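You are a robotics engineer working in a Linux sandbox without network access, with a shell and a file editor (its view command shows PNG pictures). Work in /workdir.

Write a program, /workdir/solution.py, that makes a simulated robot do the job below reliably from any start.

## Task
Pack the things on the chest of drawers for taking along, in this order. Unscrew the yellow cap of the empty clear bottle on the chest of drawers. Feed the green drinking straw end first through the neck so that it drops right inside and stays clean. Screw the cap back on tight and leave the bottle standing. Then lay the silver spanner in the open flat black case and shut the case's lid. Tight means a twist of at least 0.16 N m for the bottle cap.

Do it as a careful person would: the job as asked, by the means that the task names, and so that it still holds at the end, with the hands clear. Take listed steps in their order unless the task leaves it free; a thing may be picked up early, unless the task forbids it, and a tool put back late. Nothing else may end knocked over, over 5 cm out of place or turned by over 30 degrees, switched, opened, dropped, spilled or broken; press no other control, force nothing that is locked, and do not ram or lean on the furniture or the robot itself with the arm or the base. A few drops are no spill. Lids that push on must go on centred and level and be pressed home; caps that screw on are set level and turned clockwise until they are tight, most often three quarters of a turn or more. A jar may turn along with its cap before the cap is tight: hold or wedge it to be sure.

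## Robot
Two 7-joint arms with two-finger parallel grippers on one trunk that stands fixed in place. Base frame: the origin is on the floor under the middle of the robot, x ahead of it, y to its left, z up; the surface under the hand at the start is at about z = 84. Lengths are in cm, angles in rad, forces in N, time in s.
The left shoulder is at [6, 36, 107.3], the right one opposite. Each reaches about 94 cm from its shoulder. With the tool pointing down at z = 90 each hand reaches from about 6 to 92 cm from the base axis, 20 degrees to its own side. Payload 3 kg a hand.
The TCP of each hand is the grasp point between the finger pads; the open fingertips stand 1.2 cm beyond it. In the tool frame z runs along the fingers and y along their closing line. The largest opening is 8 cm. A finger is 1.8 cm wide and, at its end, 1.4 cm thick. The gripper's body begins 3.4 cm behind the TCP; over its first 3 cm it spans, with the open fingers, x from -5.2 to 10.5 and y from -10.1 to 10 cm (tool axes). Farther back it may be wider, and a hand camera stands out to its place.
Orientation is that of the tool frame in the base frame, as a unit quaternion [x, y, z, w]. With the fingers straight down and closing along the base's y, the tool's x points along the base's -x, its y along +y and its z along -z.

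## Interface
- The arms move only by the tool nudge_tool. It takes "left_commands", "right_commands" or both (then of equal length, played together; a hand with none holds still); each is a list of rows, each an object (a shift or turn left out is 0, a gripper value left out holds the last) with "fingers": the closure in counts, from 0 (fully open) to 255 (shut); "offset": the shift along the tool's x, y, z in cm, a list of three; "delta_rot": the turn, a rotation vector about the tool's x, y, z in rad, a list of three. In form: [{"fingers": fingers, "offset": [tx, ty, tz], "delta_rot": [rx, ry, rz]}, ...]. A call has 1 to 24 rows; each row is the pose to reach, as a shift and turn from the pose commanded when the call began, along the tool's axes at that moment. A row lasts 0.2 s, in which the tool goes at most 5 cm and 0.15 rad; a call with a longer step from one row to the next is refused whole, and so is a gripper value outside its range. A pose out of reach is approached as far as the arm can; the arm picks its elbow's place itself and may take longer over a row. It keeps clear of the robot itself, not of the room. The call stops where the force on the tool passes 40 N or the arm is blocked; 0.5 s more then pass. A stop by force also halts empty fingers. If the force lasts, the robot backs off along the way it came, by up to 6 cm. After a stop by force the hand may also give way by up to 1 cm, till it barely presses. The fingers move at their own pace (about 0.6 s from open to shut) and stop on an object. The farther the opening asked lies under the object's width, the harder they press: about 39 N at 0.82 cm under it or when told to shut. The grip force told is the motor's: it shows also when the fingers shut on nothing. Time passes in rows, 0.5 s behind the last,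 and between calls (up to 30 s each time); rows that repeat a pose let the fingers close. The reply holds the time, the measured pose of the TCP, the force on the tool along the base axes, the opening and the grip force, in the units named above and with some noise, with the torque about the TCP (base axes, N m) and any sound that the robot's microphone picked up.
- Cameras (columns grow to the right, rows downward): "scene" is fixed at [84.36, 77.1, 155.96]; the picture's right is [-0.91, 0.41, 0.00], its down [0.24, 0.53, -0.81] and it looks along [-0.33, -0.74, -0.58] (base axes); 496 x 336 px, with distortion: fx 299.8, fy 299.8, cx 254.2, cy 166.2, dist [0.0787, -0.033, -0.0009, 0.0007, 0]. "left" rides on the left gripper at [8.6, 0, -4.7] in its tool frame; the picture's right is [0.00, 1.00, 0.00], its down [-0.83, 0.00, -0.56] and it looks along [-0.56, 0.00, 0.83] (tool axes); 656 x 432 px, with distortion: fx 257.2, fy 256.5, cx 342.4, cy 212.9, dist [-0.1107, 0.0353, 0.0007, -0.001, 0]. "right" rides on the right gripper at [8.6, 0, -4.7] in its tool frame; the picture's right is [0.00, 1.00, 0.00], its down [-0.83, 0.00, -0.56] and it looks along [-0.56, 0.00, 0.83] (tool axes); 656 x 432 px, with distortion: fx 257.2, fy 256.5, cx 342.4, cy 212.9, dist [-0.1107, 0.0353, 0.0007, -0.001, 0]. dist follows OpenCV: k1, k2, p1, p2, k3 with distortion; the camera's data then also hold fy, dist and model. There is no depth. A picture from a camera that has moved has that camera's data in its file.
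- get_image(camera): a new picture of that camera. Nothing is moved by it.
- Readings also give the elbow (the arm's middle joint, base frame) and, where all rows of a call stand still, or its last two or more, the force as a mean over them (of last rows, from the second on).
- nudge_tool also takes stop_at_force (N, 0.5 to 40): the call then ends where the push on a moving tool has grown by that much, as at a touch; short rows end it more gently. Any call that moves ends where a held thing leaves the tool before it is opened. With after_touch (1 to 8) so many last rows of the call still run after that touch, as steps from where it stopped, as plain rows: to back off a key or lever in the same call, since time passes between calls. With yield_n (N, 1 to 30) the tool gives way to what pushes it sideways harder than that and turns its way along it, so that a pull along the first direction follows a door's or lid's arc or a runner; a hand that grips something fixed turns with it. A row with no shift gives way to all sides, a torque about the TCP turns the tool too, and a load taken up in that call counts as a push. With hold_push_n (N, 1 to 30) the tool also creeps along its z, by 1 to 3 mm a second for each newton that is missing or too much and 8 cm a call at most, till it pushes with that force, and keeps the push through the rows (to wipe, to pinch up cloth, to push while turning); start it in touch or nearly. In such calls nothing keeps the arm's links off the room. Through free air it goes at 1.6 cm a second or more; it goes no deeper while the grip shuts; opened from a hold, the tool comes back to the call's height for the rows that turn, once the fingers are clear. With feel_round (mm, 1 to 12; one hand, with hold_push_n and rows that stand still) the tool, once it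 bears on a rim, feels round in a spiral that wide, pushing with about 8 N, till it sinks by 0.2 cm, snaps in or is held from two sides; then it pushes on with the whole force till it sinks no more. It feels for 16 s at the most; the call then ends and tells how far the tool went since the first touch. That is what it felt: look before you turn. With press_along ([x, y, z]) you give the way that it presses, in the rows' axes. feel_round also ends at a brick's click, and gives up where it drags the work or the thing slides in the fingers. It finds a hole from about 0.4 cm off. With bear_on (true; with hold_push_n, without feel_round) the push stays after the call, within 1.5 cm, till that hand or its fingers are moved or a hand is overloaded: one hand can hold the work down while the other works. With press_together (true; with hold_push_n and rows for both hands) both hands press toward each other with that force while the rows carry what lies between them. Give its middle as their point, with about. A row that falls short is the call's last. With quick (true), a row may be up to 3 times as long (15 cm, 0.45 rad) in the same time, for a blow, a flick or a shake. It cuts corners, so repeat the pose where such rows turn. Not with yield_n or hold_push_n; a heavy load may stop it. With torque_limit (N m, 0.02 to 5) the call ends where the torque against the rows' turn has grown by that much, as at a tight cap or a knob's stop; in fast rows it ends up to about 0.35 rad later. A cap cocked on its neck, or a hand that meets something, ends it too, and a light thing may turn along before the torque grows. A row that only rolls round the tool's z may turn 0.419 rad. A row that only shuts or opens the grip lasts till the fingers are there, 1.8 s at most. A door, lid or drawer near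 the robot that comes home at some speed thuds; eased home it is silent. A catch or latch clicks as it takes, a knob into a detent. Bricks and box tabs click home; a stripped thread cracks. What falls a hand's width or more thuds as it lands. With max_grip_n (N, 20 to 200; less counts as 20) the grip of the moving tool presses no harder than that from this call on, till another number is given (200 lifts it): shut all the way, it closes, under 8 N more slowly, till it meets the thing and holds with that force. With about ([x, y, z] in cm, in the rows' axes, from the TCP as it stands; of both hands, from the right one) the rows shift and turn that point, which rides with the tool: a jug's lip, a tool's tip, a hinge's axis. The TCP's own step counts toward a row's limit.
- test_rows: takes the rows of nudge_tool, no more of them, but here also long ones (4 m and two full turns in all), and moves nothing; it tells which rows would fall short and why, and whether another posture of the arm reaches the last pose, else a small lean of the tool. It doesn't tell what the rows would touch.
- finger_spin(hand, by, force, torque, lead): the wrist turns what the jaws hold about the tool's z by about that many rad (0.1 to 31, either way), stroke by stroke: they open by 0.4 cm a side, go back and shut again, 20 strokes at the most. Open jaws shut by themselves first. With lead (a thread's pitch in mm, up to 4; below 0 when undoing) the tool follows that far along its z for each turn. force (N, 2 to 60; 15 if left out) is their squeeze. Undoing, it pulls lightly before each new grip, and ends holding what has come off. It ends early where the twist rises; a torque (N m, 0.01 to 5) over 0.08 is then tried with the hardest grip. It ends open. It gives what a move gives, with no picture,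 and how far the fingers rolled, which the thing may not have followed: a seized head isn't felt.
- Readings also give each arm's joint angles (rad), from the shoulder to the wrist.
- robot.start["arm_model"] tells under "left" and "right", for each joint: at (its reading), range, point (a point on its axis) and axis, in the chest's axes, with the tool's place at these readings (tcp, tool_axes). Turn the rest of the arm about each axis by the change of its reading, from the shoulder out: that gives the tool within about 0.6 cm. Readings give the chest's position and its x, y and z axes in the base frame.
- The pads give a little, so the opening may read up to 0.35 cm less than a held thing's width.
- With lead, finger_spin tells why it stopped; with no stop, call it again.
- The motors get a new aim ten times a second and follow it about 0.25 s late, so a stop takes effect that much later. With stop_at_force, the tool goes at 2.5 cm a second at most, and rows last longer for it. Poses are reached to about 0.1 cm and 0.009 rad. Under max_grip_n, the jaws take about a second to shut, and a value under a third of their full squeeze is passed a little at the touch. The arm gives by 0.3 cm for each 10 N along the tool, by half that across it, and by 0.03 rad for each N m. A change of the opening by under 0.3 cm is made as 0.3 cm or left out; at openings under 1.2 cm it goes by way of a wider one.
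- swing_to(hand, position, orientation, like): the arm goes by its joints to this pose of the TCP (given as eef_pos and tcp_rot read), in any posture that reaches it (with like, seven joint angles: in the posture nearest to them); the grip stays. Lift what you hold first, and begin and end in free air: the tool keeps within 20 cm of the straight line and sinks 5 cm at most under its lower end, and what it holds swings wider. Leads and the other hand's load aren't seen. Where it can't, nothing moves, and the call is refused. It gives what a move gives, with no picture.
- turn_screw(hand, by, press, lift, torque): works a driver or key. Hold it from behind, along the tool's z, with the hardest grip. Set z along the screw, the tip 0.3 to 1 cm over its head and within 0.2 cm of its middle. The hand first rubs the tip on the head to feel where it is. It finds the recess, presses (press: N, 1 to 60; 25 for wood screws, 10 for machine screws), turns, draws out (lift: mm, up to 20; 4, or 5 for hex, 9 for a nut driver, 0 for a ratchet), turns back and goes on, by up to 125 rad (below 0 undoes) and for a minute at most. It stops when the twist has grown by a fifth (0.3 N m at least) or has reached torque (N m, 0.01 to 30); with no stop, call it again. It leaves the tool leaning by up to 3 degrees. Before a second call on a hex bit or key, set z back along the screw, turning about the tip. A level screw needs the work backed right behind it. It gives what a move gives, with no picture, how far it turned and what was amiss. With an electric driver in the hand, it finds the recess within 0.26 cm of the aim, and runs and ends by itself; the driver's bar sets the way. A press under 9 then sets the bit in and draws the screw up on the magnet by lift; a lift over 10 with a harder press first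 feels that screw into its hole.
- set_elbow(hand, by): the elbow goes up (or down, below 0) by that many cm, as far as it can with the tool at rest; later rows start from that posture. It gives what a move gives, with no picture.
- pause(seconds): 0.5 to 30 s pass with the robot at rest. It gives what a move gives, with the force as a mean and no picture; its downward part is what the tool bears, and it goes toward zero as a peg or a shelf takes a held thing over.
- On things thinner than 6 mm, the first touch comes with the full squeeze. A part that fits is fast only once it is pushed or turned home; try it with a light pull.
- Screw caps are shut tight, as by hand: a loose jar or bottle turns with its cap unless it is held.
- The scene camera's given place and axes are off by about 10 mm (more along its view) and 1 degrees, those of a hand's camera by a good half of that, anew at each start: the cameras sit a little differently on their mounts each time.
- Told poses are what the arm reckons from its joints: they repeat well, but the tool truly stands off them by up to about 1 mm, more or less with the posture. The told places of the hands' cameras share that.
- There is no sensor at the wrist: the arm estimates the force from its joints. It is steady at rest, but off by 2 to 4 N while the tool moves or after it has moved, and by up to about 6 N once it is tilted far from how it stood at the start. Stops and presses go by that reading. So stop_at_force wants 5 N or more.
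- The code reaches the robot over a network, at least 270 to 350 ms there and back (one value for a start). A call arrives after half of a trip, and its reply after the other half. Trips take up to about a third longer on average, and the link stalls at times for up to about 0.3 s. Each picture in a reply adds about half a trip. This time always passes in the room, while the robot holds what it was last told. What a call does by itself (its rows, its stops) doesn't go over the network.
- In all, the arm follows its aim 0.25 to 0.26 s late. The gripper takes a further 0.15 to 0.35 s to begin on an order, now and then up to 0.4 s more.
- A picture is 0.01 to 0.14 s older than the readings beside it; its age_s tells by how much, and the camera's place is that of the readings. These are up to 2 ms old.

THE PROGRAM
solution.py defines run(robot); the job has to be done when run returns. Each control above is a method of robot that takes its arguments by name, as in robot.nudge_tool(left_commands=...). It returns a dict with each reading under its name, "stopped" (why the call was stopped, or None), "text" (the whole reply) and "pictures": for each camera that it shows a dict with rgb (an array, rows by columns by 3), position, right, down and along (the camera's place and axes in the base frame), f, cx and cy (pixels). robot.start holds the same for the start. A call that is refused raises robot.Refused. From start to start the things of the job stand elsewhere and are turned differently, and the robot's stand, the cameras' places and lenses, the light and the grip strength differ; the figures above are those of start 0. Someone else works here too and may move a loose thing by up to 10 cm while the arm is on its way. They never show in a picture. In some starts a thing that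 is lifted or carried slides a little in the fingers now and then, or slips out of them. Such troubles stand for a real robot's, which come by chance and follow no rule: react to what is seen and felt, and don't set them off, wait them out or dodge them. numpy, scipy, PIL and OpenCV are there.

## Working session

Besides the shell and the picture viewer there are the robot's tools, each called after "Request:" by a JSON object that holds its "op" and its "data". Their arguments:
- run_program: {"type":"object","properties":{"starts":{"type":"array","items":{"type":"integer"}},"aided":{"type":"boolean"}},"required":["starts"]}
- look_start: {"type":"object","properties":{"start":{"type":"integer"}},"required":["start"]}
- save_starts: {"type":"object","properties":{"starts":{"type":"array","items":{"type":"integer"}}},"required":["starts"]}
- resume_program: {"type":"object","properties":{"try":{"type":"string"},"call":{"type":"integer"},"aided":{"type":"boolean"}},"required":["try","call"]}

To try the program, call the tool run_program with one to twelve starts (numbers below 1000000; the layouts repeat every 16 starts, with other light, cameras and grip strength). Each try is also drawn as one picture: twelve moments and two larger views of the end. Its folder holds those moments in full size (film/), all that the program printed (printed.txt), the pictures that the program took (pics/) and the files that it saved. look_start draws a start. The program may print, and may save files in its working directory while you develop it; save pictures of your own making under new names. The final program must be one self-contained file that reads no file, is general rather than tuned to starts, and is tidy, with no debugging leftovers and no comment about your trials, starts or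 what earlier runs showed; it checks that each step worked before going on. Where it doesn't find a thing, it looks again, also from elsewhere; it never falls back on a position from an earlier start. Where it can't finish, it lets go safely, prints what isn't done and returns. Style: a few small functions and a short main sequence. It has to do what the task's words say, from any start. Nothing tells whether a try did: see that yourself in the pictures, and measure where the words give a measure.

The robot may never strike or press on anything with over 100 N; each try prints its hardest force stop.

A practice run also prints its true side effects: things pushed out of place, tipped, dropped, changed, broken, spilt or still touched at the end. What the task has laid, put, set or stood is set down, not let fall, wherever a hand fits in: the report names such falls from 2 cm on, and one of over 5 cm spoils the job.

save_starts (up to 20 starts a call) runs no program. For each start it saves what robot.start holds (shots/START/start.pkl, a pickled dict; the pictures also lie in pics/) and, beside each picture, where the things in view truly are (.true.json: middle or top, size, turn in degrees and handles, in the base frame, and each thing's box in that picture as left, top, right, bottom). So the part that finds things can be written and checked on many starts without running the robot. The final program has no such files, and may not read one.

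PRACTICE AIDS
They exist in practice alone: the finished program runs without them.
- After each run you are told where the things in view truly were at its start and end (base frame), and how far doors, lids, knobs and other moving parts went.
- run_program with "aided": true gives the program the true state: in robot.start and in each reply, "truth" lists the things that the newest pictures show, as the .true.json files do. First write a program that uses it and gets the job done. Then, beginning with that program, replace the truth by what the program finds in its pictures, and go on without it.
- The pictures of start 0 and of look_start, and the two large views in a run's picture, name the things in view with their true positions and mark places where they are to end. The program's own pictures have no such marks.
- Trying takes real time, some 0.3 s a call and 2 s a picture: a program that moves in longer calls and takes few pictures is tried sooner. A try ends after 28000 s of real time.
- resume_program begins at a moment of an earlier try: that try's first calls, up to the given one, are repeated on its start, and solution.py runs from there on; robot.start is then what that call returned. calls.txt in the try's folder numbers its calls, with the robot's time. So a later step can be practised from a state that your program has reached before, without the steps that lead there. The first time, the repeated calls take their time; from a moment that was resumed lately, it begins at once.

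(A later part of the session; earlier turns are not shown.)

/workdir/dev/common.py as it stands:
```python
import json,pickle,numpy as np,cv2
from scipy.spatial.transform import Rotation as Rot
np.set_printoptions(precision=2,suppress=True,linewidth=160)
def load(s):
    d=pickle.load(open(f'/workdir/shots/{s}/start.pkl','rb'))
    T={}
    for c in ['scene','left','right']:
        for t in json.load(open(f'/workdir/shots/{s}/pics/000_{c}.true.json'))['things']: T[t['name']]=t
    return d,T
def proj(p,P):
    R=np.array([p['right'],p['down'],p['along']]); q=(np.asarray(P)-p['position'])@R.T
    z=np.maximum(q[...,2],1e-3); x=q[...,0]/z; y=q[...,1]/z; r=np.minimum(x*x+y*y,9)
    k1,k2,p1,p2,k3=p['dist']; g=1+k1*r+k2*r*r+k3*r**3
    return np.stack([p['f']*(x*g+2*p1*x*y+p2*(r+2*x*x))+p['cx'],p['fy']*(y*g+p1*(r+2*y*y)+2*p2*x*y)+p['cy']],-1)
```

View /workdir/dev/lay.png

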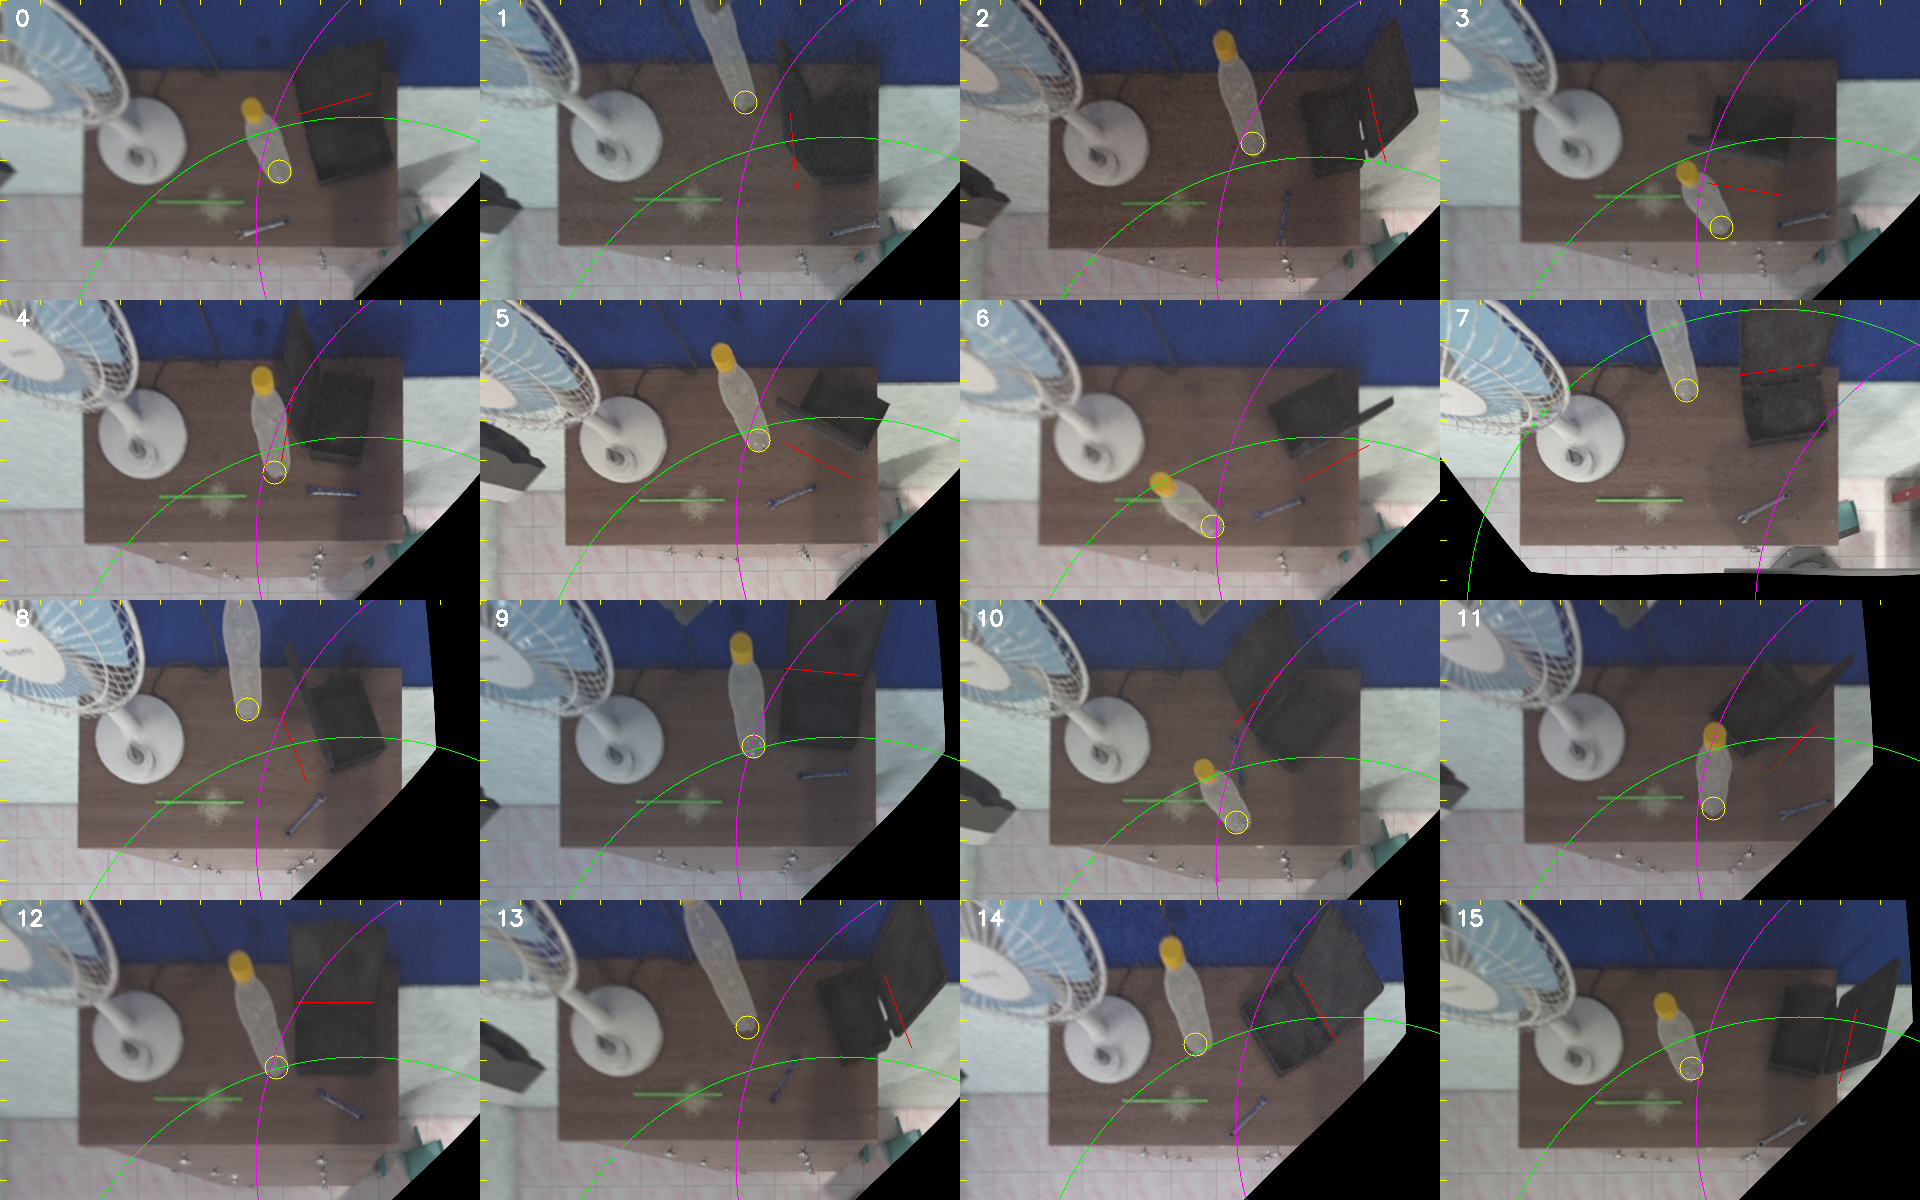

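```bash
cd /workdir; cat > dev/lib0.py <<'E'
import pickle
import numpy as np, cv2
from scipy.spatial.transform import Rotation as Rot
np.set_printoptions(precision=2,suppress=True,linewidth=160)
UP=np.array([0,0,1.])
def unit(v):
    v=np.asarray(v,float); return v/np.linalg.norm(v,axis=-1,keepdims=True)
def frame(z,x):
    z=unit(z); y=unit(np.cross(z,x)); return np.stack([np.cross(y,z),y,z],-1)
def flat(a): return np.array([np.cos(a),np.sin(a),0])
class Arm:
    def __init__(s,bot,side): s.bot=bot; s.side=side
    @property
    def pos(s): return np.array(s.bot.last[s.side+'_eef_pos'])
    @property
    def rot(s): return Rot.from_quat(s.bot.last[s.side+'_tcp_rot']).as_matrix()
    @property
    def q(s): return np.array(s.bot.last[s.side+'_joint angles'])
    def rows(s,pos,rot,fingers=None,step=3,turn=.12):
        off=s.rot.T@(np.array(pos)-s.pos); rv=Rot.from_matrix(s.rot.T@rot).as_rotvec()
        n=max(1,int(np.ceil(max(np.linalg.norm(off)/step,np.linalg.norm(rv)/turn))))
        rows=[dict(offset=(off*k/n).tolist(),delta_rot=(rv*k/n).tolist()) for k in range(1,n+1)]
        if fingers is not None:
            for r in rows: r['fingers']=fingers
        return rows
    def move(s,pos=None,rot=None,fingers=None,step=3,turn=.12,**kw):
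        pos=s.pos if pos is None else pos; rot=s.rot if rot is None else rot
        while True:
            rows=s.rows(pos,rot,fingers,step,turn)
            r=s.bot.call('nudge_tool',**{s.side+'_commands':rows[:24]},**kw)
            if len(rows)<=24 or r['stopped']: return r
    def grip(s,f,**kw): return s.bot.call('nudge_tool',**{s.side+'_commands':[dict(fingers=f)]},**kw)
    def swing(s,pos,rot,like=None):
        kw={} if like is None else dict(like=list(map(float,like)))
        return s.bot.call('swing_to',hand=s.side,position=list(map(float,pos)),orientation=Rot.from_matrix(rot).as_quat().tolist(),**kw)
class Bot:
    def __init__(s,robot):
        s.robot=robot; s.last=dict(robot.start); s.log=[]; s.L=Arm(s,'left'); s.R=Arm(s,'right'); s.verbose=False
    def call(s,name,**kw):
        r=getattr(s.robot,name)(**kw)
        s.last.update(r)
        if s.verbose: print('>>',name,{k:v for k,v in kw.items() if 'commands' not in k},list(r.get('pictures',{})),'\n',r['text'])
        return r
    def shot(s,cam,tag=''):
        r=s.call('get_image',camera=cam)
        s.log.append(dict(cam=cam,tag=tag,pic=r['pictures'][cam],read={k:v for k,v in s.last.items() if k not in('pictures','arm_model')}))
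        pickle.dump(s.log,open('log.pkl','wb'))
        return r['pictures'][cam]
def lookat(target,eye,up):
    along=unit(np.array(target)-np.array(eye)); C=frame(along,up)
    M=frame([-.561,0,.828],[1,0,0])
    R=C@M.T
    return np.array(eye)-R@np.array([8.6,0,-4.7]),R
E
cat > dev/e1.py <<'E'
def run(robot):
    b=Bot(robot); L,R=b.L,b.R
    b.verbose=True
    b.shot('left','s')
    p0,R0=L.pos,L.rot
    L.move(p0+[0,0,-3])
    print(b.call('test_rows',left_commands=[dict(offset=[-60,0,0]),dict(offset=[-20,0,30])])['text'])
    L.swing(*lookat([62,5,84],[55,20,125],[-1,0,0]))
    b.verbose=False
    b.shot('left','c')
    for eye,up in [([60,22,122],[-1,1,0]),([50,15,118],[-1,-1,0]),([45,25,112],[0,1,0]),([62,8,128],[-.3,1,0]),([58,0,125],[-1,-1,0])]:
        try:
            p,Rm=lookat([62,5,84],eye,up); r=L.swing(p,Rm); print(r['t'],r['stopped'],L.pos-p,L.q); b.shot('left','c')
        except robot.Refused as e: print('refused',e)
    L.swing([45,25,125],frame([0,0,-1],[-1,0,0]))
    for eye,up,tg in [([50,-15,120],[-1,0,0],[58,-10,88]),([42,-5,108],[-1,.5,0],[58,-11,88]),([50,-28,108],[-1,-1,0],[58,-11,88]),([57,-10,115],[-1,.5,0],[57.5,-11,84])]:
        try:
            p,Rm=lookat(tg,eye,up); r=R.swing(p,Rm); print(r['t'],r['stopped'],R.pos-p,R.q); b.shot('right','case')
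        except robot.Refused as e: print('refused',e)
    # look at the left hand
    L.swing([45,15,115],frame([0,0,-1],[-1,0,0]))
    p,Rm=lookat([45,15,122],[45,-25,122],[0,0,-1]); R.swing(p,Rm); b.shot('right','hand')
    L.grip(255)
    L.swing([45,15,115],frame([0,0,-1],[0,1,0])); b.shot('right','hand'); b.shot('left','shut'); b.shot('scene','hand')
    L.grip(128); b.shot('left','half')
E
cat dev/lib0.py dev/e1.py > solution.py
```

```text
(no output)
```

Request:
{"op": "run_program", "data": {"starts": [0], "aided": true}}

```text
start 0: the program ran to its end; ended at 44 s after 33 calls; force stops 0; side effects: none; picture: runs/002_start0/film.png
truly, at the start (base frame, cm): empty bottle middle [65.0, 5.4, 95.2], turned 145.0 degrees; drinking straw middle [74.0, 24.5, 84.3], turned 135.0 degrees; spare bottle top [65.0, 5.4, 84.4], turned 145.0 degrees; spanner middle [58.5, 18.2, 84.3], turned 62.0 degrees; tool case top [56.5, -10.4, 84.4], turned -119.0 degrees; tool case lid middle [65.6, -15.4, 92.8], turned to 115.0 degrees (shut 0.0, open 115.0); bottle cap middle [65.0, 5.4, 106.0], turned 145.0 degrees
truly, at the end (base frame, cm): empty bottle middle [65.0, 5.4, 95.2], turned 145.0 degrees; drinking straw middle [74.0, 24.5, 84.3], turned 135.0 degrees; spare bottle top [65.0, 5.4, 84.4], turned 145.0 degrees; spanner middle [58.5, 18.2, 84.3], turned 62.0 degrees; tool case top [56.5, -10.4, 84.4], turned -119.0 degrees; tool case lid middle [65.6, -15.4, 92.8], turned to 115.0 degrees (shut 0.0, open 115.0); bottle cap middle [65.0, 5.4, 106.0], turned 145.0 degrees; tool case middle [56.5, -10.4, 85.7], turned -119.0 degrees
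truly, parts that move: tool case lid turns from 0 (shut) to 115 (open) degrees: 115 at the start, 115 to 115 on the way, 115 at the end; desk fan vanes turns from 0 (shut) to 180 (open) degrees: 0 at the start, 0 to 0 on the way, 0 at the end; desk fan speed dial turns from 0 (shut) to 120 (open) degrees: 0 at the start, 0 to 0 on the way, 0 at the end; top chest drawer slides from 0 (shut) to 343 (open) mm: 0 at the start, 0 to 0 on the way, 0 at the end
_wrist_torque: [0.12, 0.15, 0.0]
left_width: 7.99
left_grip_force: 0.0
left_joint angles: [0.276, -0.265, 0.148, 1.625, 0.04, 1.78, 0.426]
left_elbow: [5.19, 34.89, 139.9]
right_eef_pos: [50.63, -19.42, 134.06]
right_tcp_rot: [0.001, 1.0, 0.001, -0.001]
right_wrist_force: [0.2, -0.1, 0.1]
right_wrist_torque: [-0.02, 0.03, 0.0]
right_width: 7.99
right_grip_force: 0.0
right_joint angles: [0.237, -0.18, 0.101, 1.573, 0.021, 1.749, 0.342]
right_elbow: [8.21, -34.59, 139.89]
left joints allow a turn about the tool's z of: [4.189, -1.745]
chest position: [0.01, 0.02, 107.3]
chest axes: [[1.0, 0.0, 0.0], [0.0, 1.0, 0.0], [0.0, 0.0, 1.0]]
>> test_rows {} [] 
 left hand would fall short: row 1, 2 (row 1: the arm is stretched; short by 41.1 cm and 0.0 rad; another posture of the arm reaches the last pose)
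left hand would fall short: row 1, 2 (row 1: the arm is stretched; short by 41.1 cm and 0.0 rad; another posture of the arm reaches the last pose)
>> swing_to {'hand': 'left', 'position': [60.80657680809299, 17.287366349573702, 117.58546802216813], 'orientation': [0.037776188667010595, 0.961304236696052, -0.17032772384328354, -0.21320316735541603]} [] 
 t: 3.7
left_eef_pos: [60.79, 17.31, 117.58]
left_tcp_rot: [0.037, 0.961, -0.171, -0.214]
left_wrist_force: [-0.3, -1.1, 0.6]
left_wrist_torque: [0.2, -0.11, 0.09]
left_width: 7.99
left_grip_force: 0.1
left_joint angles: [0.15, 0.305, 0.031, 1.393, 0.4, 1.822, 0.133]
left_elbow: [23.1, 33.1, 135.0]
right_eef_pos: [50.64, -19.44, 134.07]
right_tcp_rot: [0.001, 1.0, 0.001, 0.0]
right_wrist_force: [-0.7, 0.7, 0.2]
right_wrist_torque: [-0.01, -0.11, 0.02]
right_width: 7.99
right_grip_force: 0.0
right_joint angles: [0.237, -0.18, 0.101, 1.573, 0.019, 1.749, 0.342]
right_elbow: [8.21, -34.59, 139.89]
chest position: [0.02, 0.01, 107.3]
chest axes: [[1.0, -0.0001, 0.0], [0.0001, 1.0, 0.0001], [0.0, -0.0001, 1.0]]
5.8 None [-0.    0.01  0.  ] [ 0.04  0.48  0.36  1.18 -0.02  1.87 -0.43]
8.8 None [-0.02 -0.04  0.03] [ 0.04 -0.04  0.14  2.11  0.75  1.21  0.51]
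11.8 None [-0.03  0.02  0.02] [ 0.3  -0.46  0.17  2.67 -0.45  0.49 -0.73]
refused it found no way there; nothing moved
15.9 None [-0.03 -0.   -0.02] [ 0.69  0.43 -0.41  1.27  0.55  1.7   1.1 ]
20.5 None [0.05 0.03 0.01] [0.23 0.16 0.09 1.69 0.24 1.58 0.27]
22.9 None [ 0.    0.01 -0.02] [ 0.36 -0.12  0.2   2.32 -0.03  0.8   1.05]
26.7 None [ 0.02 -0.05  0.02] [ 0.25 -0.01 -0.04  2.16  0.35  1.1  -0.74]
29.9 None [0.04 0.01 0.05] [ 0.64  0.48 -0.46  1.44  0.53  1.74  0.6 ]
```

```bash
cd /workdir; ls runs runs/002_start0 runs/002_start0/pics | head -70; cat runs/002_start0/calls.txt | cut -c1-150 | head -8; head -30 runs/002_start0/printed.txt | cut -c1-250; cat > dev/sheet.py <<'E'
import sys,pickle,numpy as np,cv2
def sheet(ims,name,cols=3,w=656,gamma=.75):
    h=w*432//656
    ims=[cv2.resize(i,(w,h),interpolation=cv2.INTER_AREA if w<i.shape[1] else cv2.INTER_CUBIC) for i in ims]
    while len(ims)%cols: ims.append(np.zeros_like(ims[0]))
    im=np.vstack([np.hstack(ims[i:i+cols]) for i in range(0,len(ims),cols)])
    cv2.imwrite(name,(255*(im/255)**gamma).astype(np.uint8))
if __name__=='__main__':
    log=pickle.load(open(sys.argv[1]+'/log.pkl','rb'))
    idx=eval(sys.argv[2]) if len(sys.argv)>2 else range(len(log))
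    ims=[]
    for i in idx:
        im=log[i]['pic']['rgb'][:,:,::-1].copy(); cv2.putText(im,f"{i} {log[i]['cam']} {log[i]['tag']}",(5,20),0,.6,(0,255,255),2); ims.append(im)
    sheet(ims,'/workdir/dev/s.png',int(sys.argv[3]) if len(sys.argv)>3 else 3,int(sys.argv[4]) if len(sys.argv)>4 else 656)
E
python3 dev/sheet.py runs/002_start0 "range(3,15)"
```

```text
runs:
002_start0

runs/002_start0:
calls.txt
film
film.png
log.pkl
pics
printed.txt
solution.py

runs/002_start0/pics:
000_left.json
000_left.png
000_right.json
000_right.png
000_scene.json
000_scene.png
001_left.json
001_left.png
005_left.json
005_left.png
008_left.json
008_left.png
010_left.json
010_left.png
013_left.json
013_left.png
016_left.json
016_left.png
020_right.json
020_right.png
022_right.json
022_right.png
025_right.json
025_right.png
027_right.json
027_right.png
031_right.json
031_right.png
035_right.json
035_right.png
036_left.json
036_left.png
037_scene.json
037_scene.png
039_left.json
039_left.png
1 0.2 s get_image
2 1.5 s nudge_tool
3 1.8 s test_rows
4 3.7 s swing_to
5 4.0 s get_image
6 5.8 s swing_to
7 6.1 s get_image
8 8.8 s swing_to
>> get_image {'camera': 'left'} ['left'] 
 taken
>> nudge_tool {} [] 
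 t: 1.5
left_eef_pos: [45.74, 16.1, 135.27]
left_tcp_rot: [0.001, 1.0, -0.001, 0.0]
left_wrist_force: [0.2, -0.1, 0.9]
left_wrist_torque: [0.12, 0.15, 0.0]
left_width: 7.99
left_grip_force: 0.0
left_joint angles: [0.276, -0.265, 0.148, 1.625, 0.04, 1.78, 0.426]
left_elbow: [5.19, 34.89, 139.9]
right_eef_pos: [50.63, -19.42, 134.06]
right_tcp_rot: [0.001, 1.0, 0.001, -0.001]
right_wrist_force: [0.2, -0.1, 0.1]
right_wrist_torque: [-0.02, 0.03, 0.0]
right_width: 7.99
right_grip_force: 0.0
right_joint angles: [0.237, -0.18, 0.101, 1.573, 0.021, 1.749, 0.342]
right_elbow: [8.21, -34.59, 139.89]
left joints allow a turn about the tool's z of: [4.189, -1.745]
chest position: [0.01, 0.02, 107.3]
chest axes: [[1.0, 0.0, 0.0], [0.0, 1.0, 0.0], [0.0, 0.0, 1.0]]
>> test_rows {} [] 
 left hand would fall short: row 1, 2 (row 1: the arm is stretched; short by 41.1 cm and 0.0 rad; another posture of the arm reaches the last pose)
left hand would fall short: row 1, 2 (row 1: the arm is stretched; short by 41.1 cm and 0.0 rad; another posture of the arm reaches the last pose)
>> swing_to {'hand': 'left', 'position': [60.80657680809299, 17.287366349573702, 117.58546802216813], 'orientation': [0.037776188667010595, 0.961304236696052, -0.17032772384328354, -0.21320316735541603]} [] 
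 t: 3.7
left_eef_pos: [60.79, 17.31, 117.58]
left_tcp_rot: [0.037, 0.961, -0.171, -0.214]
```

View /workdir/dev/s.png

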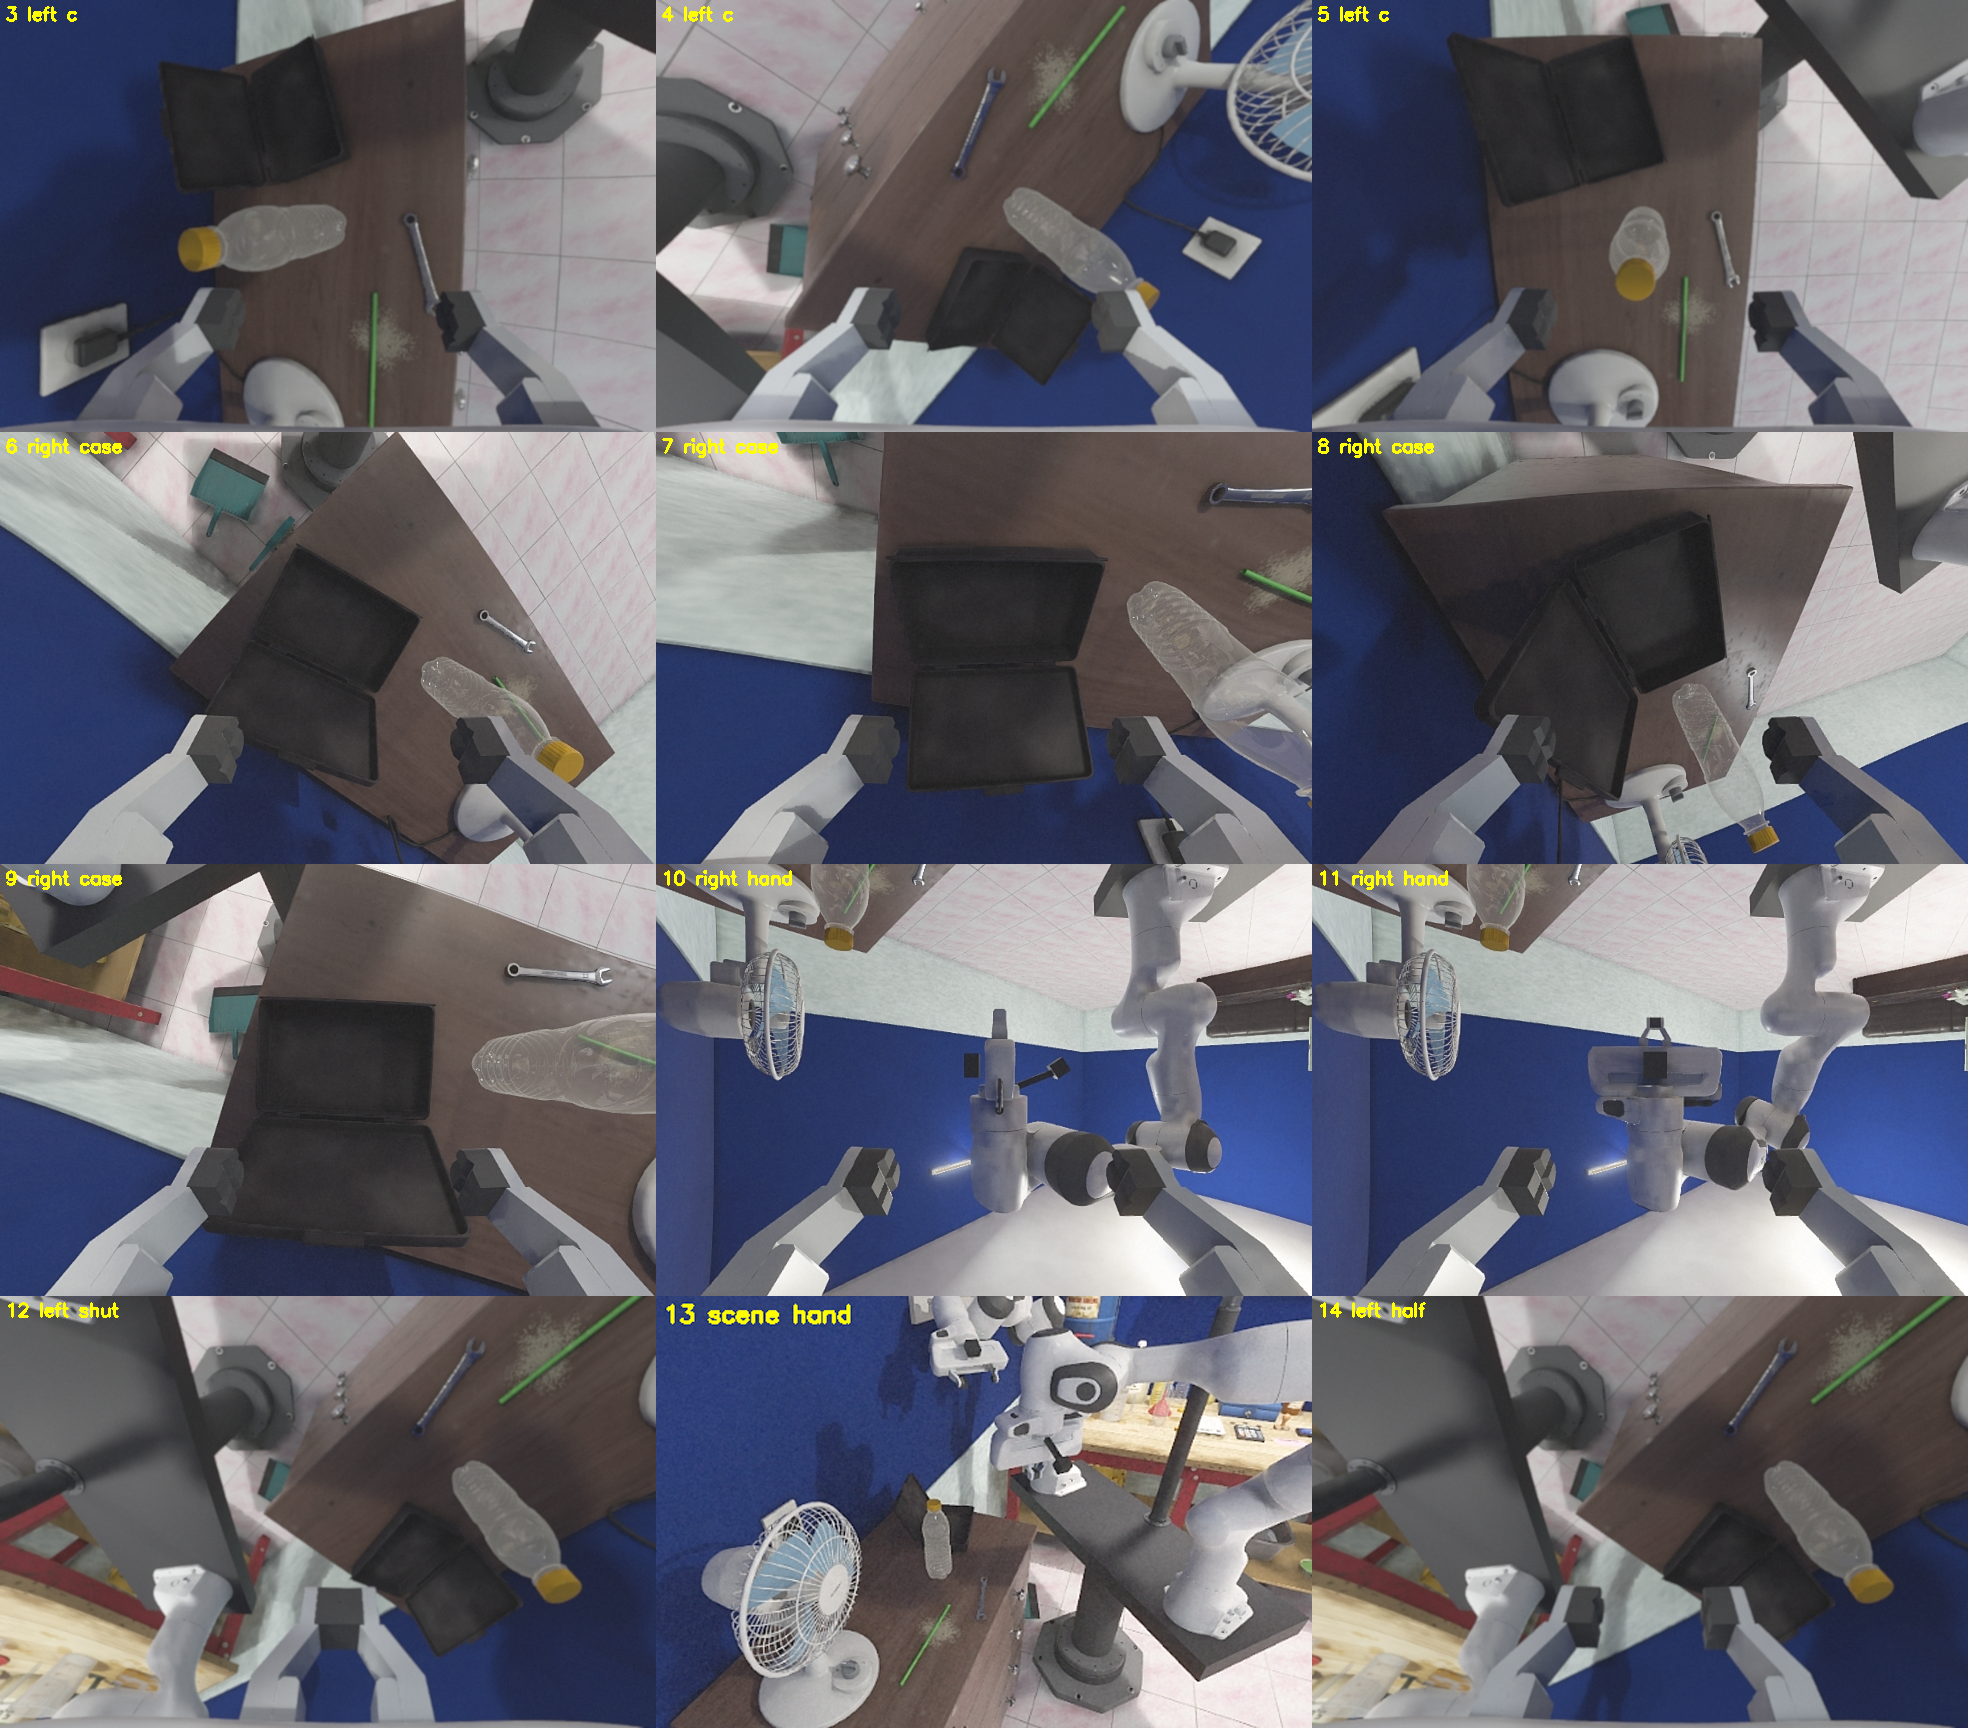

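```bash
cd /workdir/dev; cat > z.py <<'E'
from common import *
log=pickle.load(open('../runs/002_start0/log.pkl','rb'))
def crop(i,x0,y0,w,h,k,g=.6):
    im=log[i]['pic']['rgb'][y0:y0+h,x0:x0+w,::-1]
    return (255*(cv2.resize(im,None,fx=k,fy=k,interpolation=cv2.INTER_CUBIC)/255)**g).astype(np.uint8)
a=crop(10,280,130,160,130,4);b=crop(11,265,130,160,130,4);c=crop(11,170,270,80,65*1+0,8)
cv2.imwrite('s.png',np.hstack([a,b,c]))
E
python3 z.py
```

```text
(no output)
```

View /workdir/dev/s.png

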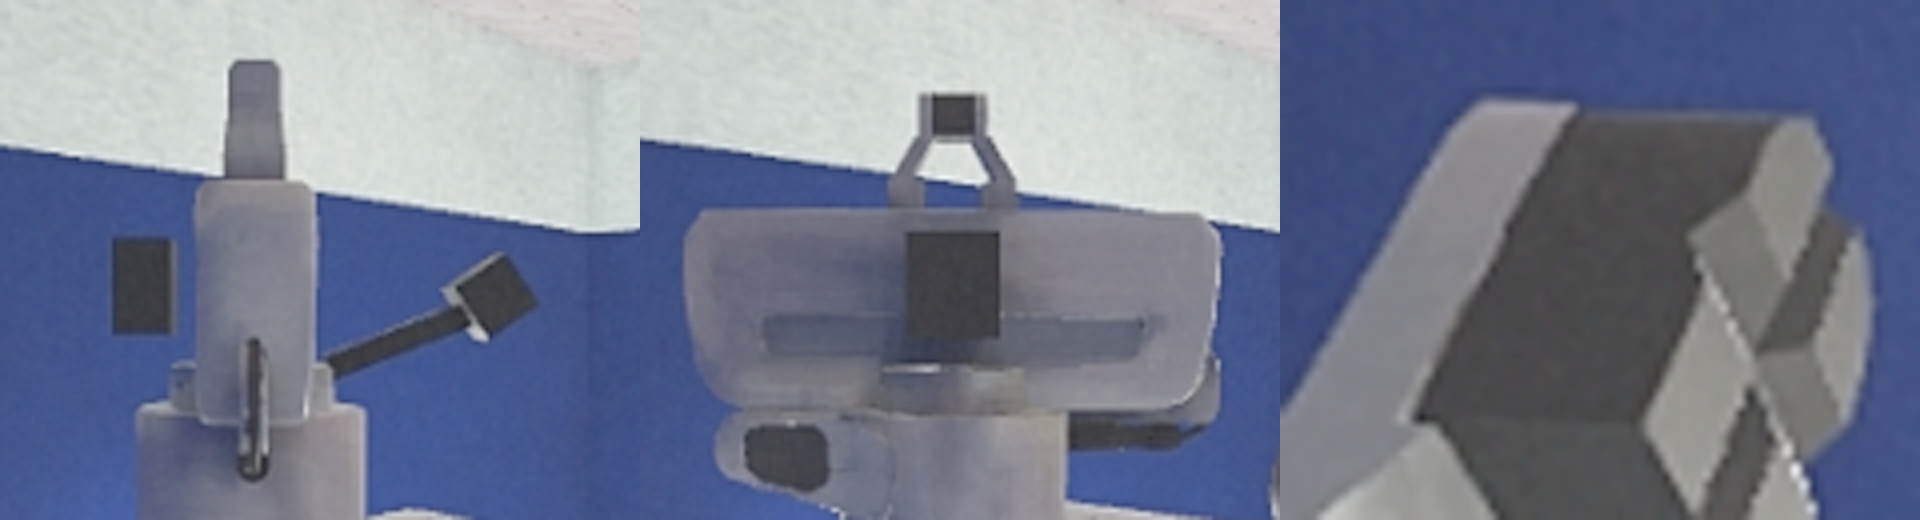

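```bash
cd /workdir/dev; cat > cal.py <<'E'
from common import *
import sys,time,itertools
from scipy.optimize import least_squares
def unit(v): return v/np.linalg.norm(v,axis=-1,keepdims=True)
def rays_cam(p,uv):
    K=np.array([[p['f'],0,p['cx']],[0,p['fy'],p['cy']],[0,0,1]])
    xy=cv2.undistortPointsIter(np.float64(uv).reshape(-1,1,2),K,np.array(p['dist']),None,None,(3,30,1e-6)).reshape(-1,2)
    return unit(np.c_[xy,np.ones(len(xy))])
def axes(p): return Rot.from_matrix(np.array([p['right'],p['down'],p['along']]).T).as_matrix()
def feats(p):
    g=cv2.cvtColor(p['rgb'],cv2.COLOR_RGB2GRAY)
    g=cv2.createCLAHE(3,(6,4)).apply(g)
    k,d=cv2.SIFT_create(2500,contrastThreshold=.015,enable_precise_upscale=True).detectAndCompute(g,None)
    d=np.sqrt(d/d.sum(1,keepdims=True))
    return rays_cam(p,[x.pt for x in k]),d
def calibrate(pics,verbose=True):
    F=[feats(p) for p in pics]; A=np.array([axes(p) for p in pics]); C=np.array([p['position'] for p in pics])
    I,J,a,b=[],[],[],[]
    for i,j in itertools.combinations(range(len(pics)),2):
        for m,n in cv2.BFMatcher().knnMatch(F[i][1],F[j][1],k=2):
            if m.distance<.8*n.distance and F[i][0][m.queryIdx]@F[j][0][m.trainIdx]<.9999:
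                I.append(i);J.append(j);a.append(F[i][0][m.queryIdx]);b.append(F[j][0][m.trainIdx])
    I,J,a,b=map(np.array,(I,J,a,b))
    def res(x):
        R=A@Rot.from_rotvec(x[:3]/100).as_matrix(); c=C+A@x[3:]
        u=np.einsum('nij,nj->ni',R[I],a); v=np.einsum('nij,nj->ni',R[J],b); t=unit(c[J]-c[I])
        n1=np.cross(t,u); n2=np.cross(t,v)
        return 257*(n1*v).sum(1)/np.sqrt((n1**2).sum(1)+(n2**2).sum(1))
    x=np.zeros(6)
    for s in (8,3,1,.5):
        keep=abs(res(x))<4*s
        r=least_squares(lambda x:np.r_[res(x)[keep],.3*x],x,loss='cauchy',f_scale=s); x=r.x
    e=res(x); 
    if verbose: print(len(e),keep.sum(),'med',np.median(abs(e[keep])).round(2),'x',x,'sd',.5*np.sqrt(np.diag(np.linalg.inv(r.jac.T@r.jac))))
    return x
def fix(p,x):
    A=axes(p); R=A@Rot.from_rotvec(x[:3]/100).as_matrix(); q=dict(p)
    q.update(position=p['position']+A@x[3:],right=R[:,0],down=R[:,1],along=R[:,2]); return q
def ortho(p,z=84,box=(35,105,-35,45),k=10):
    X,Y=np.meshgrid(np.arange(box[0],box[1],1/k),np.arange(box[3],box[2],-1/k))
    m=proj(p,np.stack([X,Y,X*0+z],-1)).astype(np.float32)
    return cv2.remap(p['rgb'][:,:,::-1],m[...,0],m[...,1],cv2.INTER_CUBIC)
if __name__=='__main__':
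    log=pickle.load(open(sys.argv[1]+'/log.pkl','rb'))
    out=[]
    for cam in ('left','right'):
        pics=[l['pic'] for l in log if l['cam']==cam and l['tag'] not in('half','hand')]
        t=time.time(); x=calibrate(pics); print(time.time()-t)
        for k in range(len(pics)): calibrate(pics[:k]+pics[k+1:])
        for p in pics:
            p=fix(p,x); rgb=p['rgb'].astype(float); m=((rgb[...,1]>1.25*rgb[...,0])&(rgb[...,1]>1.4*rgb[...,2])&(rgb[...,1]>50))
            n,lab,st,_=cv2.connectedComponentsWithStats(m.astype(np.uint8))
            if n<2: continue
            v,u=np.nonzero(lab==1+st[1:,4].argmax()); d=rays_cam(p,np.c_[u,v])@axes(p).T
            P=p['position']+d*((84.35-p['position'][2])/d[:,2])[:,None]
            s=(P[:,:2]-[74,24.5])@np.array([[1,1],[1,-1]]).T/2**.5
            print('  straw along',s[:,0].min().round(2),s[:,0].max().round(2),'across',s[:,1].mean().round(2))
E
python3 cal.py ../runs/002_start0
```

```text
3142 1375 med 0.24 x [-0.44 -0.69 -0.97  0.14  0.14 -0.3 ] sd [0.04 0.03 0.07 0.02 0.02 0.05]
1.403470754623413
2312 1157 med 0.23 x [-0.46 -0.72 -1.07  0.16  0.13 -0.31] sd [0.04 0.04 0.09 0.02 0.02 0.06]
1939 839 med 0.24 x [-0.56 -0.67 -0.89  0.13  0.09 -0.4 ] sd [0.06 0.04 0.08 0.02 0.03 0.05]
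2210 860 med 0.28 x [-0.4  -0.72 -0.95  0.16  0.17 -0.34] sd [0.04 0.04 0.08 0.02 0.02 0.05]
2157 872 med 0.23 x [-0.47 -0.73 -0.79  0.14  0.19 -0.52] sd [0.05 0.04 0.08 0.02 0.03 0.07]
2301 965 med 0.24 x [-0.45 -0.76 -0.88  0.17  0.11 -0.29] sd [0.05 0.06 0.1  0.02 0.02 0.06]
2505 1182 med 0.22 x [-0.41 -0.67 -1.02  0.15  0.15 -0.25] sd [0.04 0.04 0.07 0.02 0.02 0.05]
2286 1020 med 0.24 x [-0.41 -0.71 -1.08  0.14  0.16 -0.06] sd [0.05 0.05 0.1  0.02 0.02 0.09]
  straw along -10.78 10.23 across 0.06
  straw along -10.8 -0.51 across 0.02
  straw along -9.68 10.76 across -0.05
  straw along -10.85 10.68 across -0.06
  straw along -10.84 10.87 across -0.03
  straw along -10.92 10.72 across -0.07
  straw along -10.88 5.42 across -0.05
274 90 med 0.24 x [-1.41 -1.   -1.32  0.46 -0.01  1.11] sd [0.29 0.65 0.38 0.27 0.19 0.33]
0.5025143623352051
68 17 med 0.34 x [-11.34  -0.28  -0.48   3.6   -3.11   0.17] sd [0.97 1.25 0.53 0.43 0.48 1.69]
176 63 med 0.23 x [ -6.49   5.99 -13.78  -1.84  -0.82  -1.58] sd [0.54 1.45 1.21 0.57 0.92 1.53]
192 87 med 0.26 x [-1.22 -0.45 -0.99  0.15  0.11  0.86] sd [0.28 0.56 0.38 0.23 0.17 0.3 ]
112 24 med 0.15 x [ 0.82  2.77 -5.01  2.75  2.09 -1.61] sd [0.36 0.75 0.7  0.22 0.22 0.49]
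  straw along -11.66 -8.68 across -0.23
  straw along -11.93 1.26 across -0.03
  straw along -5.44 -3.25 across -0.31
```

```bash
cd /workdir/dev; cat > z.py <<'E'
from cal import *
log=pickle.load(open('../runs/002_start0/log.pkl','rb'))
xl=np.array([-0.44,-0.69,-0.97,0.14,0.14,-0.3]); xr=np.array([-1.3,-.6,-1.1,.2,.1,.9])
def plane(p,o,ex,ey,xr_,yr,k):
    X,Y=np.meshgrid(np.arange(*xr_,1/k),np.arange(yr[1],yr[0],-1/k))
    m=proj(p,np.array(o)+X[...,None]*ex+Y[...,None]*ey).astype(np.float32)
    im=cv2.remap(p['rgb'][:,:,::-1],m[...,0],m[...,1],cv2.INTER_CUBIC); im=(255*(im/255)**.6).astype(np.uint8)
    for y in range(int(np.ceil(yr[0])),int(yr[1])+1):
        v=int((yr[1]-y)*k); cv2.line(im,(0,v),(8,v),(0,255,255))
        if y%2==0: cv2.putText(im,str(y),(10,v+4),0,.35,(0,255,255))
    for x in range(int(np.ceil(xr_[0])),int(xr_[1])+1):
        u=int((x-xr_[0])*k); cv2.line(im,(u,0),(u,8 if x%5 else 16),(0,255,255))
    return im
UP=np.array([0,0,1.])
if __name__=='__main__':
    ims=[]
    for i in (4,12):
        p=fix(log[i]['pic'],xl); d=unit(np.array([65,5.4,0])-p['position']*[1,1,0])
        ims.append(plane(p,[65,5.4,0],np.cross(d,UP),UP,(-5,5),(82,110),22))
    ax=np.array([.48,.877,0]); n=np.array([.877,-.48,0]); piv=np.array([62.2,-13.5,87.4]); a=np.radians(115)
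    p=fix(log[7]['pic'],xr)
    ims.append(plane(p,piv,ax,-n*np.cos(a)+UP*np.sin(a),(-12,12),(-8,20),22))
    ims.append(plane(fix(log[9]['pic'],xr),piv,ax,n,(-12,12),(-18,10),22))
    p=fix(log[3]['pic'],xl); d=np.array([np.cos(np.radians(62)),np.sin(np.radians(62)),0])
    ims.append(plane(fix(log[9]['pic'],xr),[58.5,18.2,84.4],np.cross(d,UP),d,(-3,3),(-14,14),22))
    cv2.imwrite('s.png',np.hstack(ims))
    # wall: triangulate by plane sweep of the socket plate
    u=np.array([1,-1,0])/2**.5; v=np.array([1,1,0])/2**.5; o=np.array([74,24.5,0])
    for U in np.arange(31,40,.5):
        A=[cv2.cvtColor(plane(fix(log[i]['pic'],xl),o+U*u,v,UP,(-12,12),(88,112),5),6).astype(float)[10:,30:] for i in (0,4,1)]
        print(U,[np.corrcoef(A[0].ravel(),B.ravel())[0,1].round(3) for B in A[1:]],end='; ')
E
python3 z.py
```

```text
31.0 [np.float64(0.566), np.float64(0.039)]; 31.5 [np.float64(0.62), np.float64(0.032)]; 32.0 [np.float64(0.69), np.float64(0.028)]; 32.5 [np.float64(0.767), np.float64(0.028)]; 33.0 [np.float64(0.838), np.float64(0.03)]; 33.5 [np.float64(0.898), np.float64(0.031)]; 34.0 [np.float64(0.935), np.float64(0.034)]; 34.5 [np.float64(0.941), np.float64(0.038)]; 35.0 [np.float64(0.912), np.float64(0.043)]; 35.5 [np.float64(0.859), np.float64(0.049)]; 36.0 [np.float64(0.798), np.float64(0.056)]; 36.5 [np.float64(0.74), np.float64(0.064)]; 37.0 [np.float64(0.684), np.float64(0.072)]; 37.5 [np.float64(0.631), np.float64(0.081)]; 38.0 [np.float64(0.58), np.float64(0.091)]; 38.5 [np.float64(0.533), np.float64(0.099)]; 39.0 [np.float64(0.486), np.float64(0.105)]; 39.5 [np.float64(0.438), np.float64(0.109)]; 
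```

View /workdir/dev/s.png

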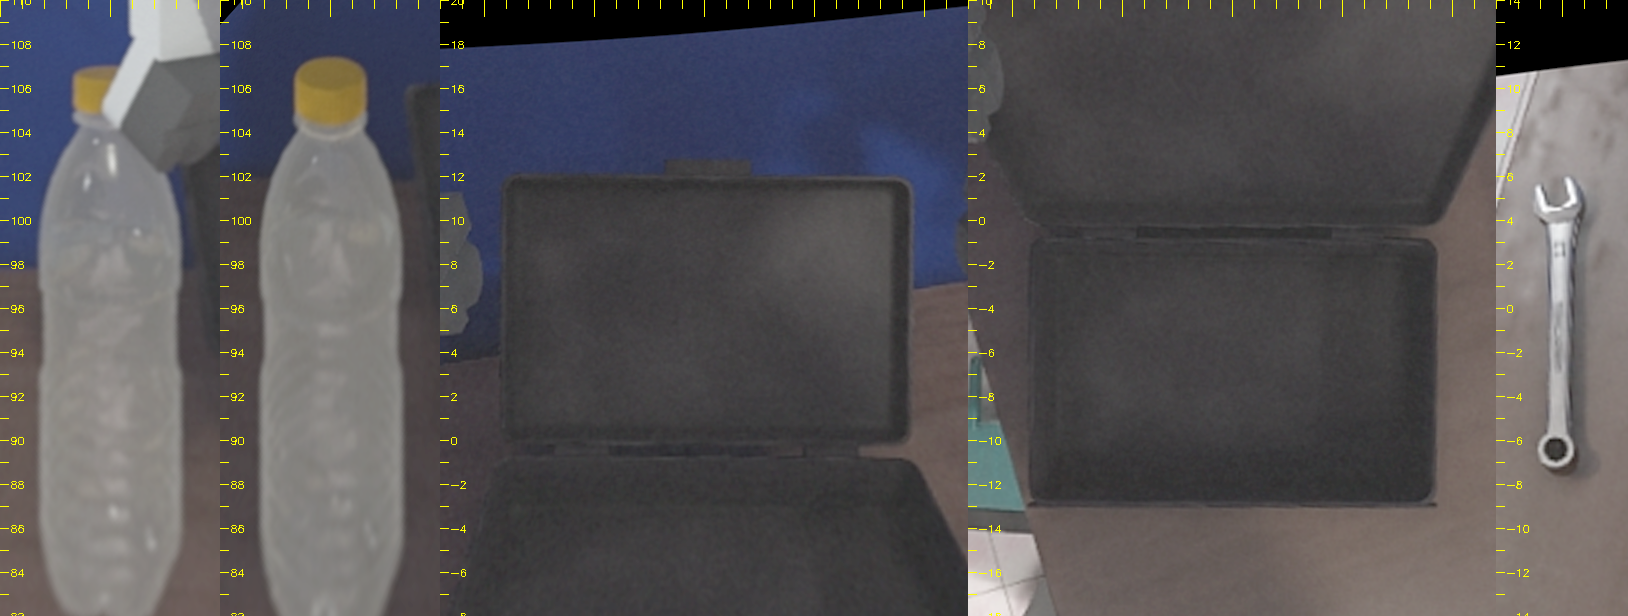

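```bash
cd /workdir; cat >> dev/lib0.py <<'E'
def brief(b,r,note=''):
    keep=[l for l in r['text'].split('\n') if not any(k in l for k in('chest','elbow','_tcp_rot','truth','joint angles'))]
    print('##',note,' | '.join(keep).replace('left_','L').replace('right_','R').replace('wrist_','').replace('eef_',''))
def truth(b,cam='scene',names=None):
    b.shot(cam,'truth'); 
    for t in b.last.get('truth',[]):
        if names is None or t['name'] in names: print('   T',t['name'],t.get('centre',t.get('top')),t.get('yaw'),t.get('tilt'),t.get('now',''))
E
cat > dev/e2.py <<'E'
def run(robot):
    b=Bot(robot); L,R=b.L,b.R
    B=np.array([65,5.4,0]); f=flat(np.radians(-27)); t=np.radians(10)
    RL=frame(f*np.cos(t)-UP*np.sin(t),-UP); pl=B+98*UP-.4*f
    brief(b,L.swing(pl-12*f+8*UP,RL)); L.move(pl-8*f,RL); brief(b,L.move(pl,RL,step=1.5),'at'); print(L.q)
    b.shot('left','at')
    brief(b,L.grip(255,max_grip_n=20),'grip20')
    truth(b,names=['empty bottle','bottle cap'])
    RR=frame(-UP,-flat(np.radians(35)))
    R.swing(B+118*UP,RR); b.shot('right','above')
    brief(b,R.move(B+106.5*UP,RR,step=1.5),'on cap'); b.shot('right','oncap')
    brief(b,b.call('finger_spin',hand='right',by=-3.2,force=30,lead=-3),'spin1')
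    truth(b,names=['empty bottle','bottle cap']); b.shot('right','spin1')
    brief(b,b.call('finger_spin',hand='right',by=-12,force=30,lead=-3),'spin2')
    truth(b,names=['empty bottle','bottle cap']); b.shot('right','spin2')
E
cat dev/lib0.py dev/e2.py > solution.py
```

```text
(no output)
```

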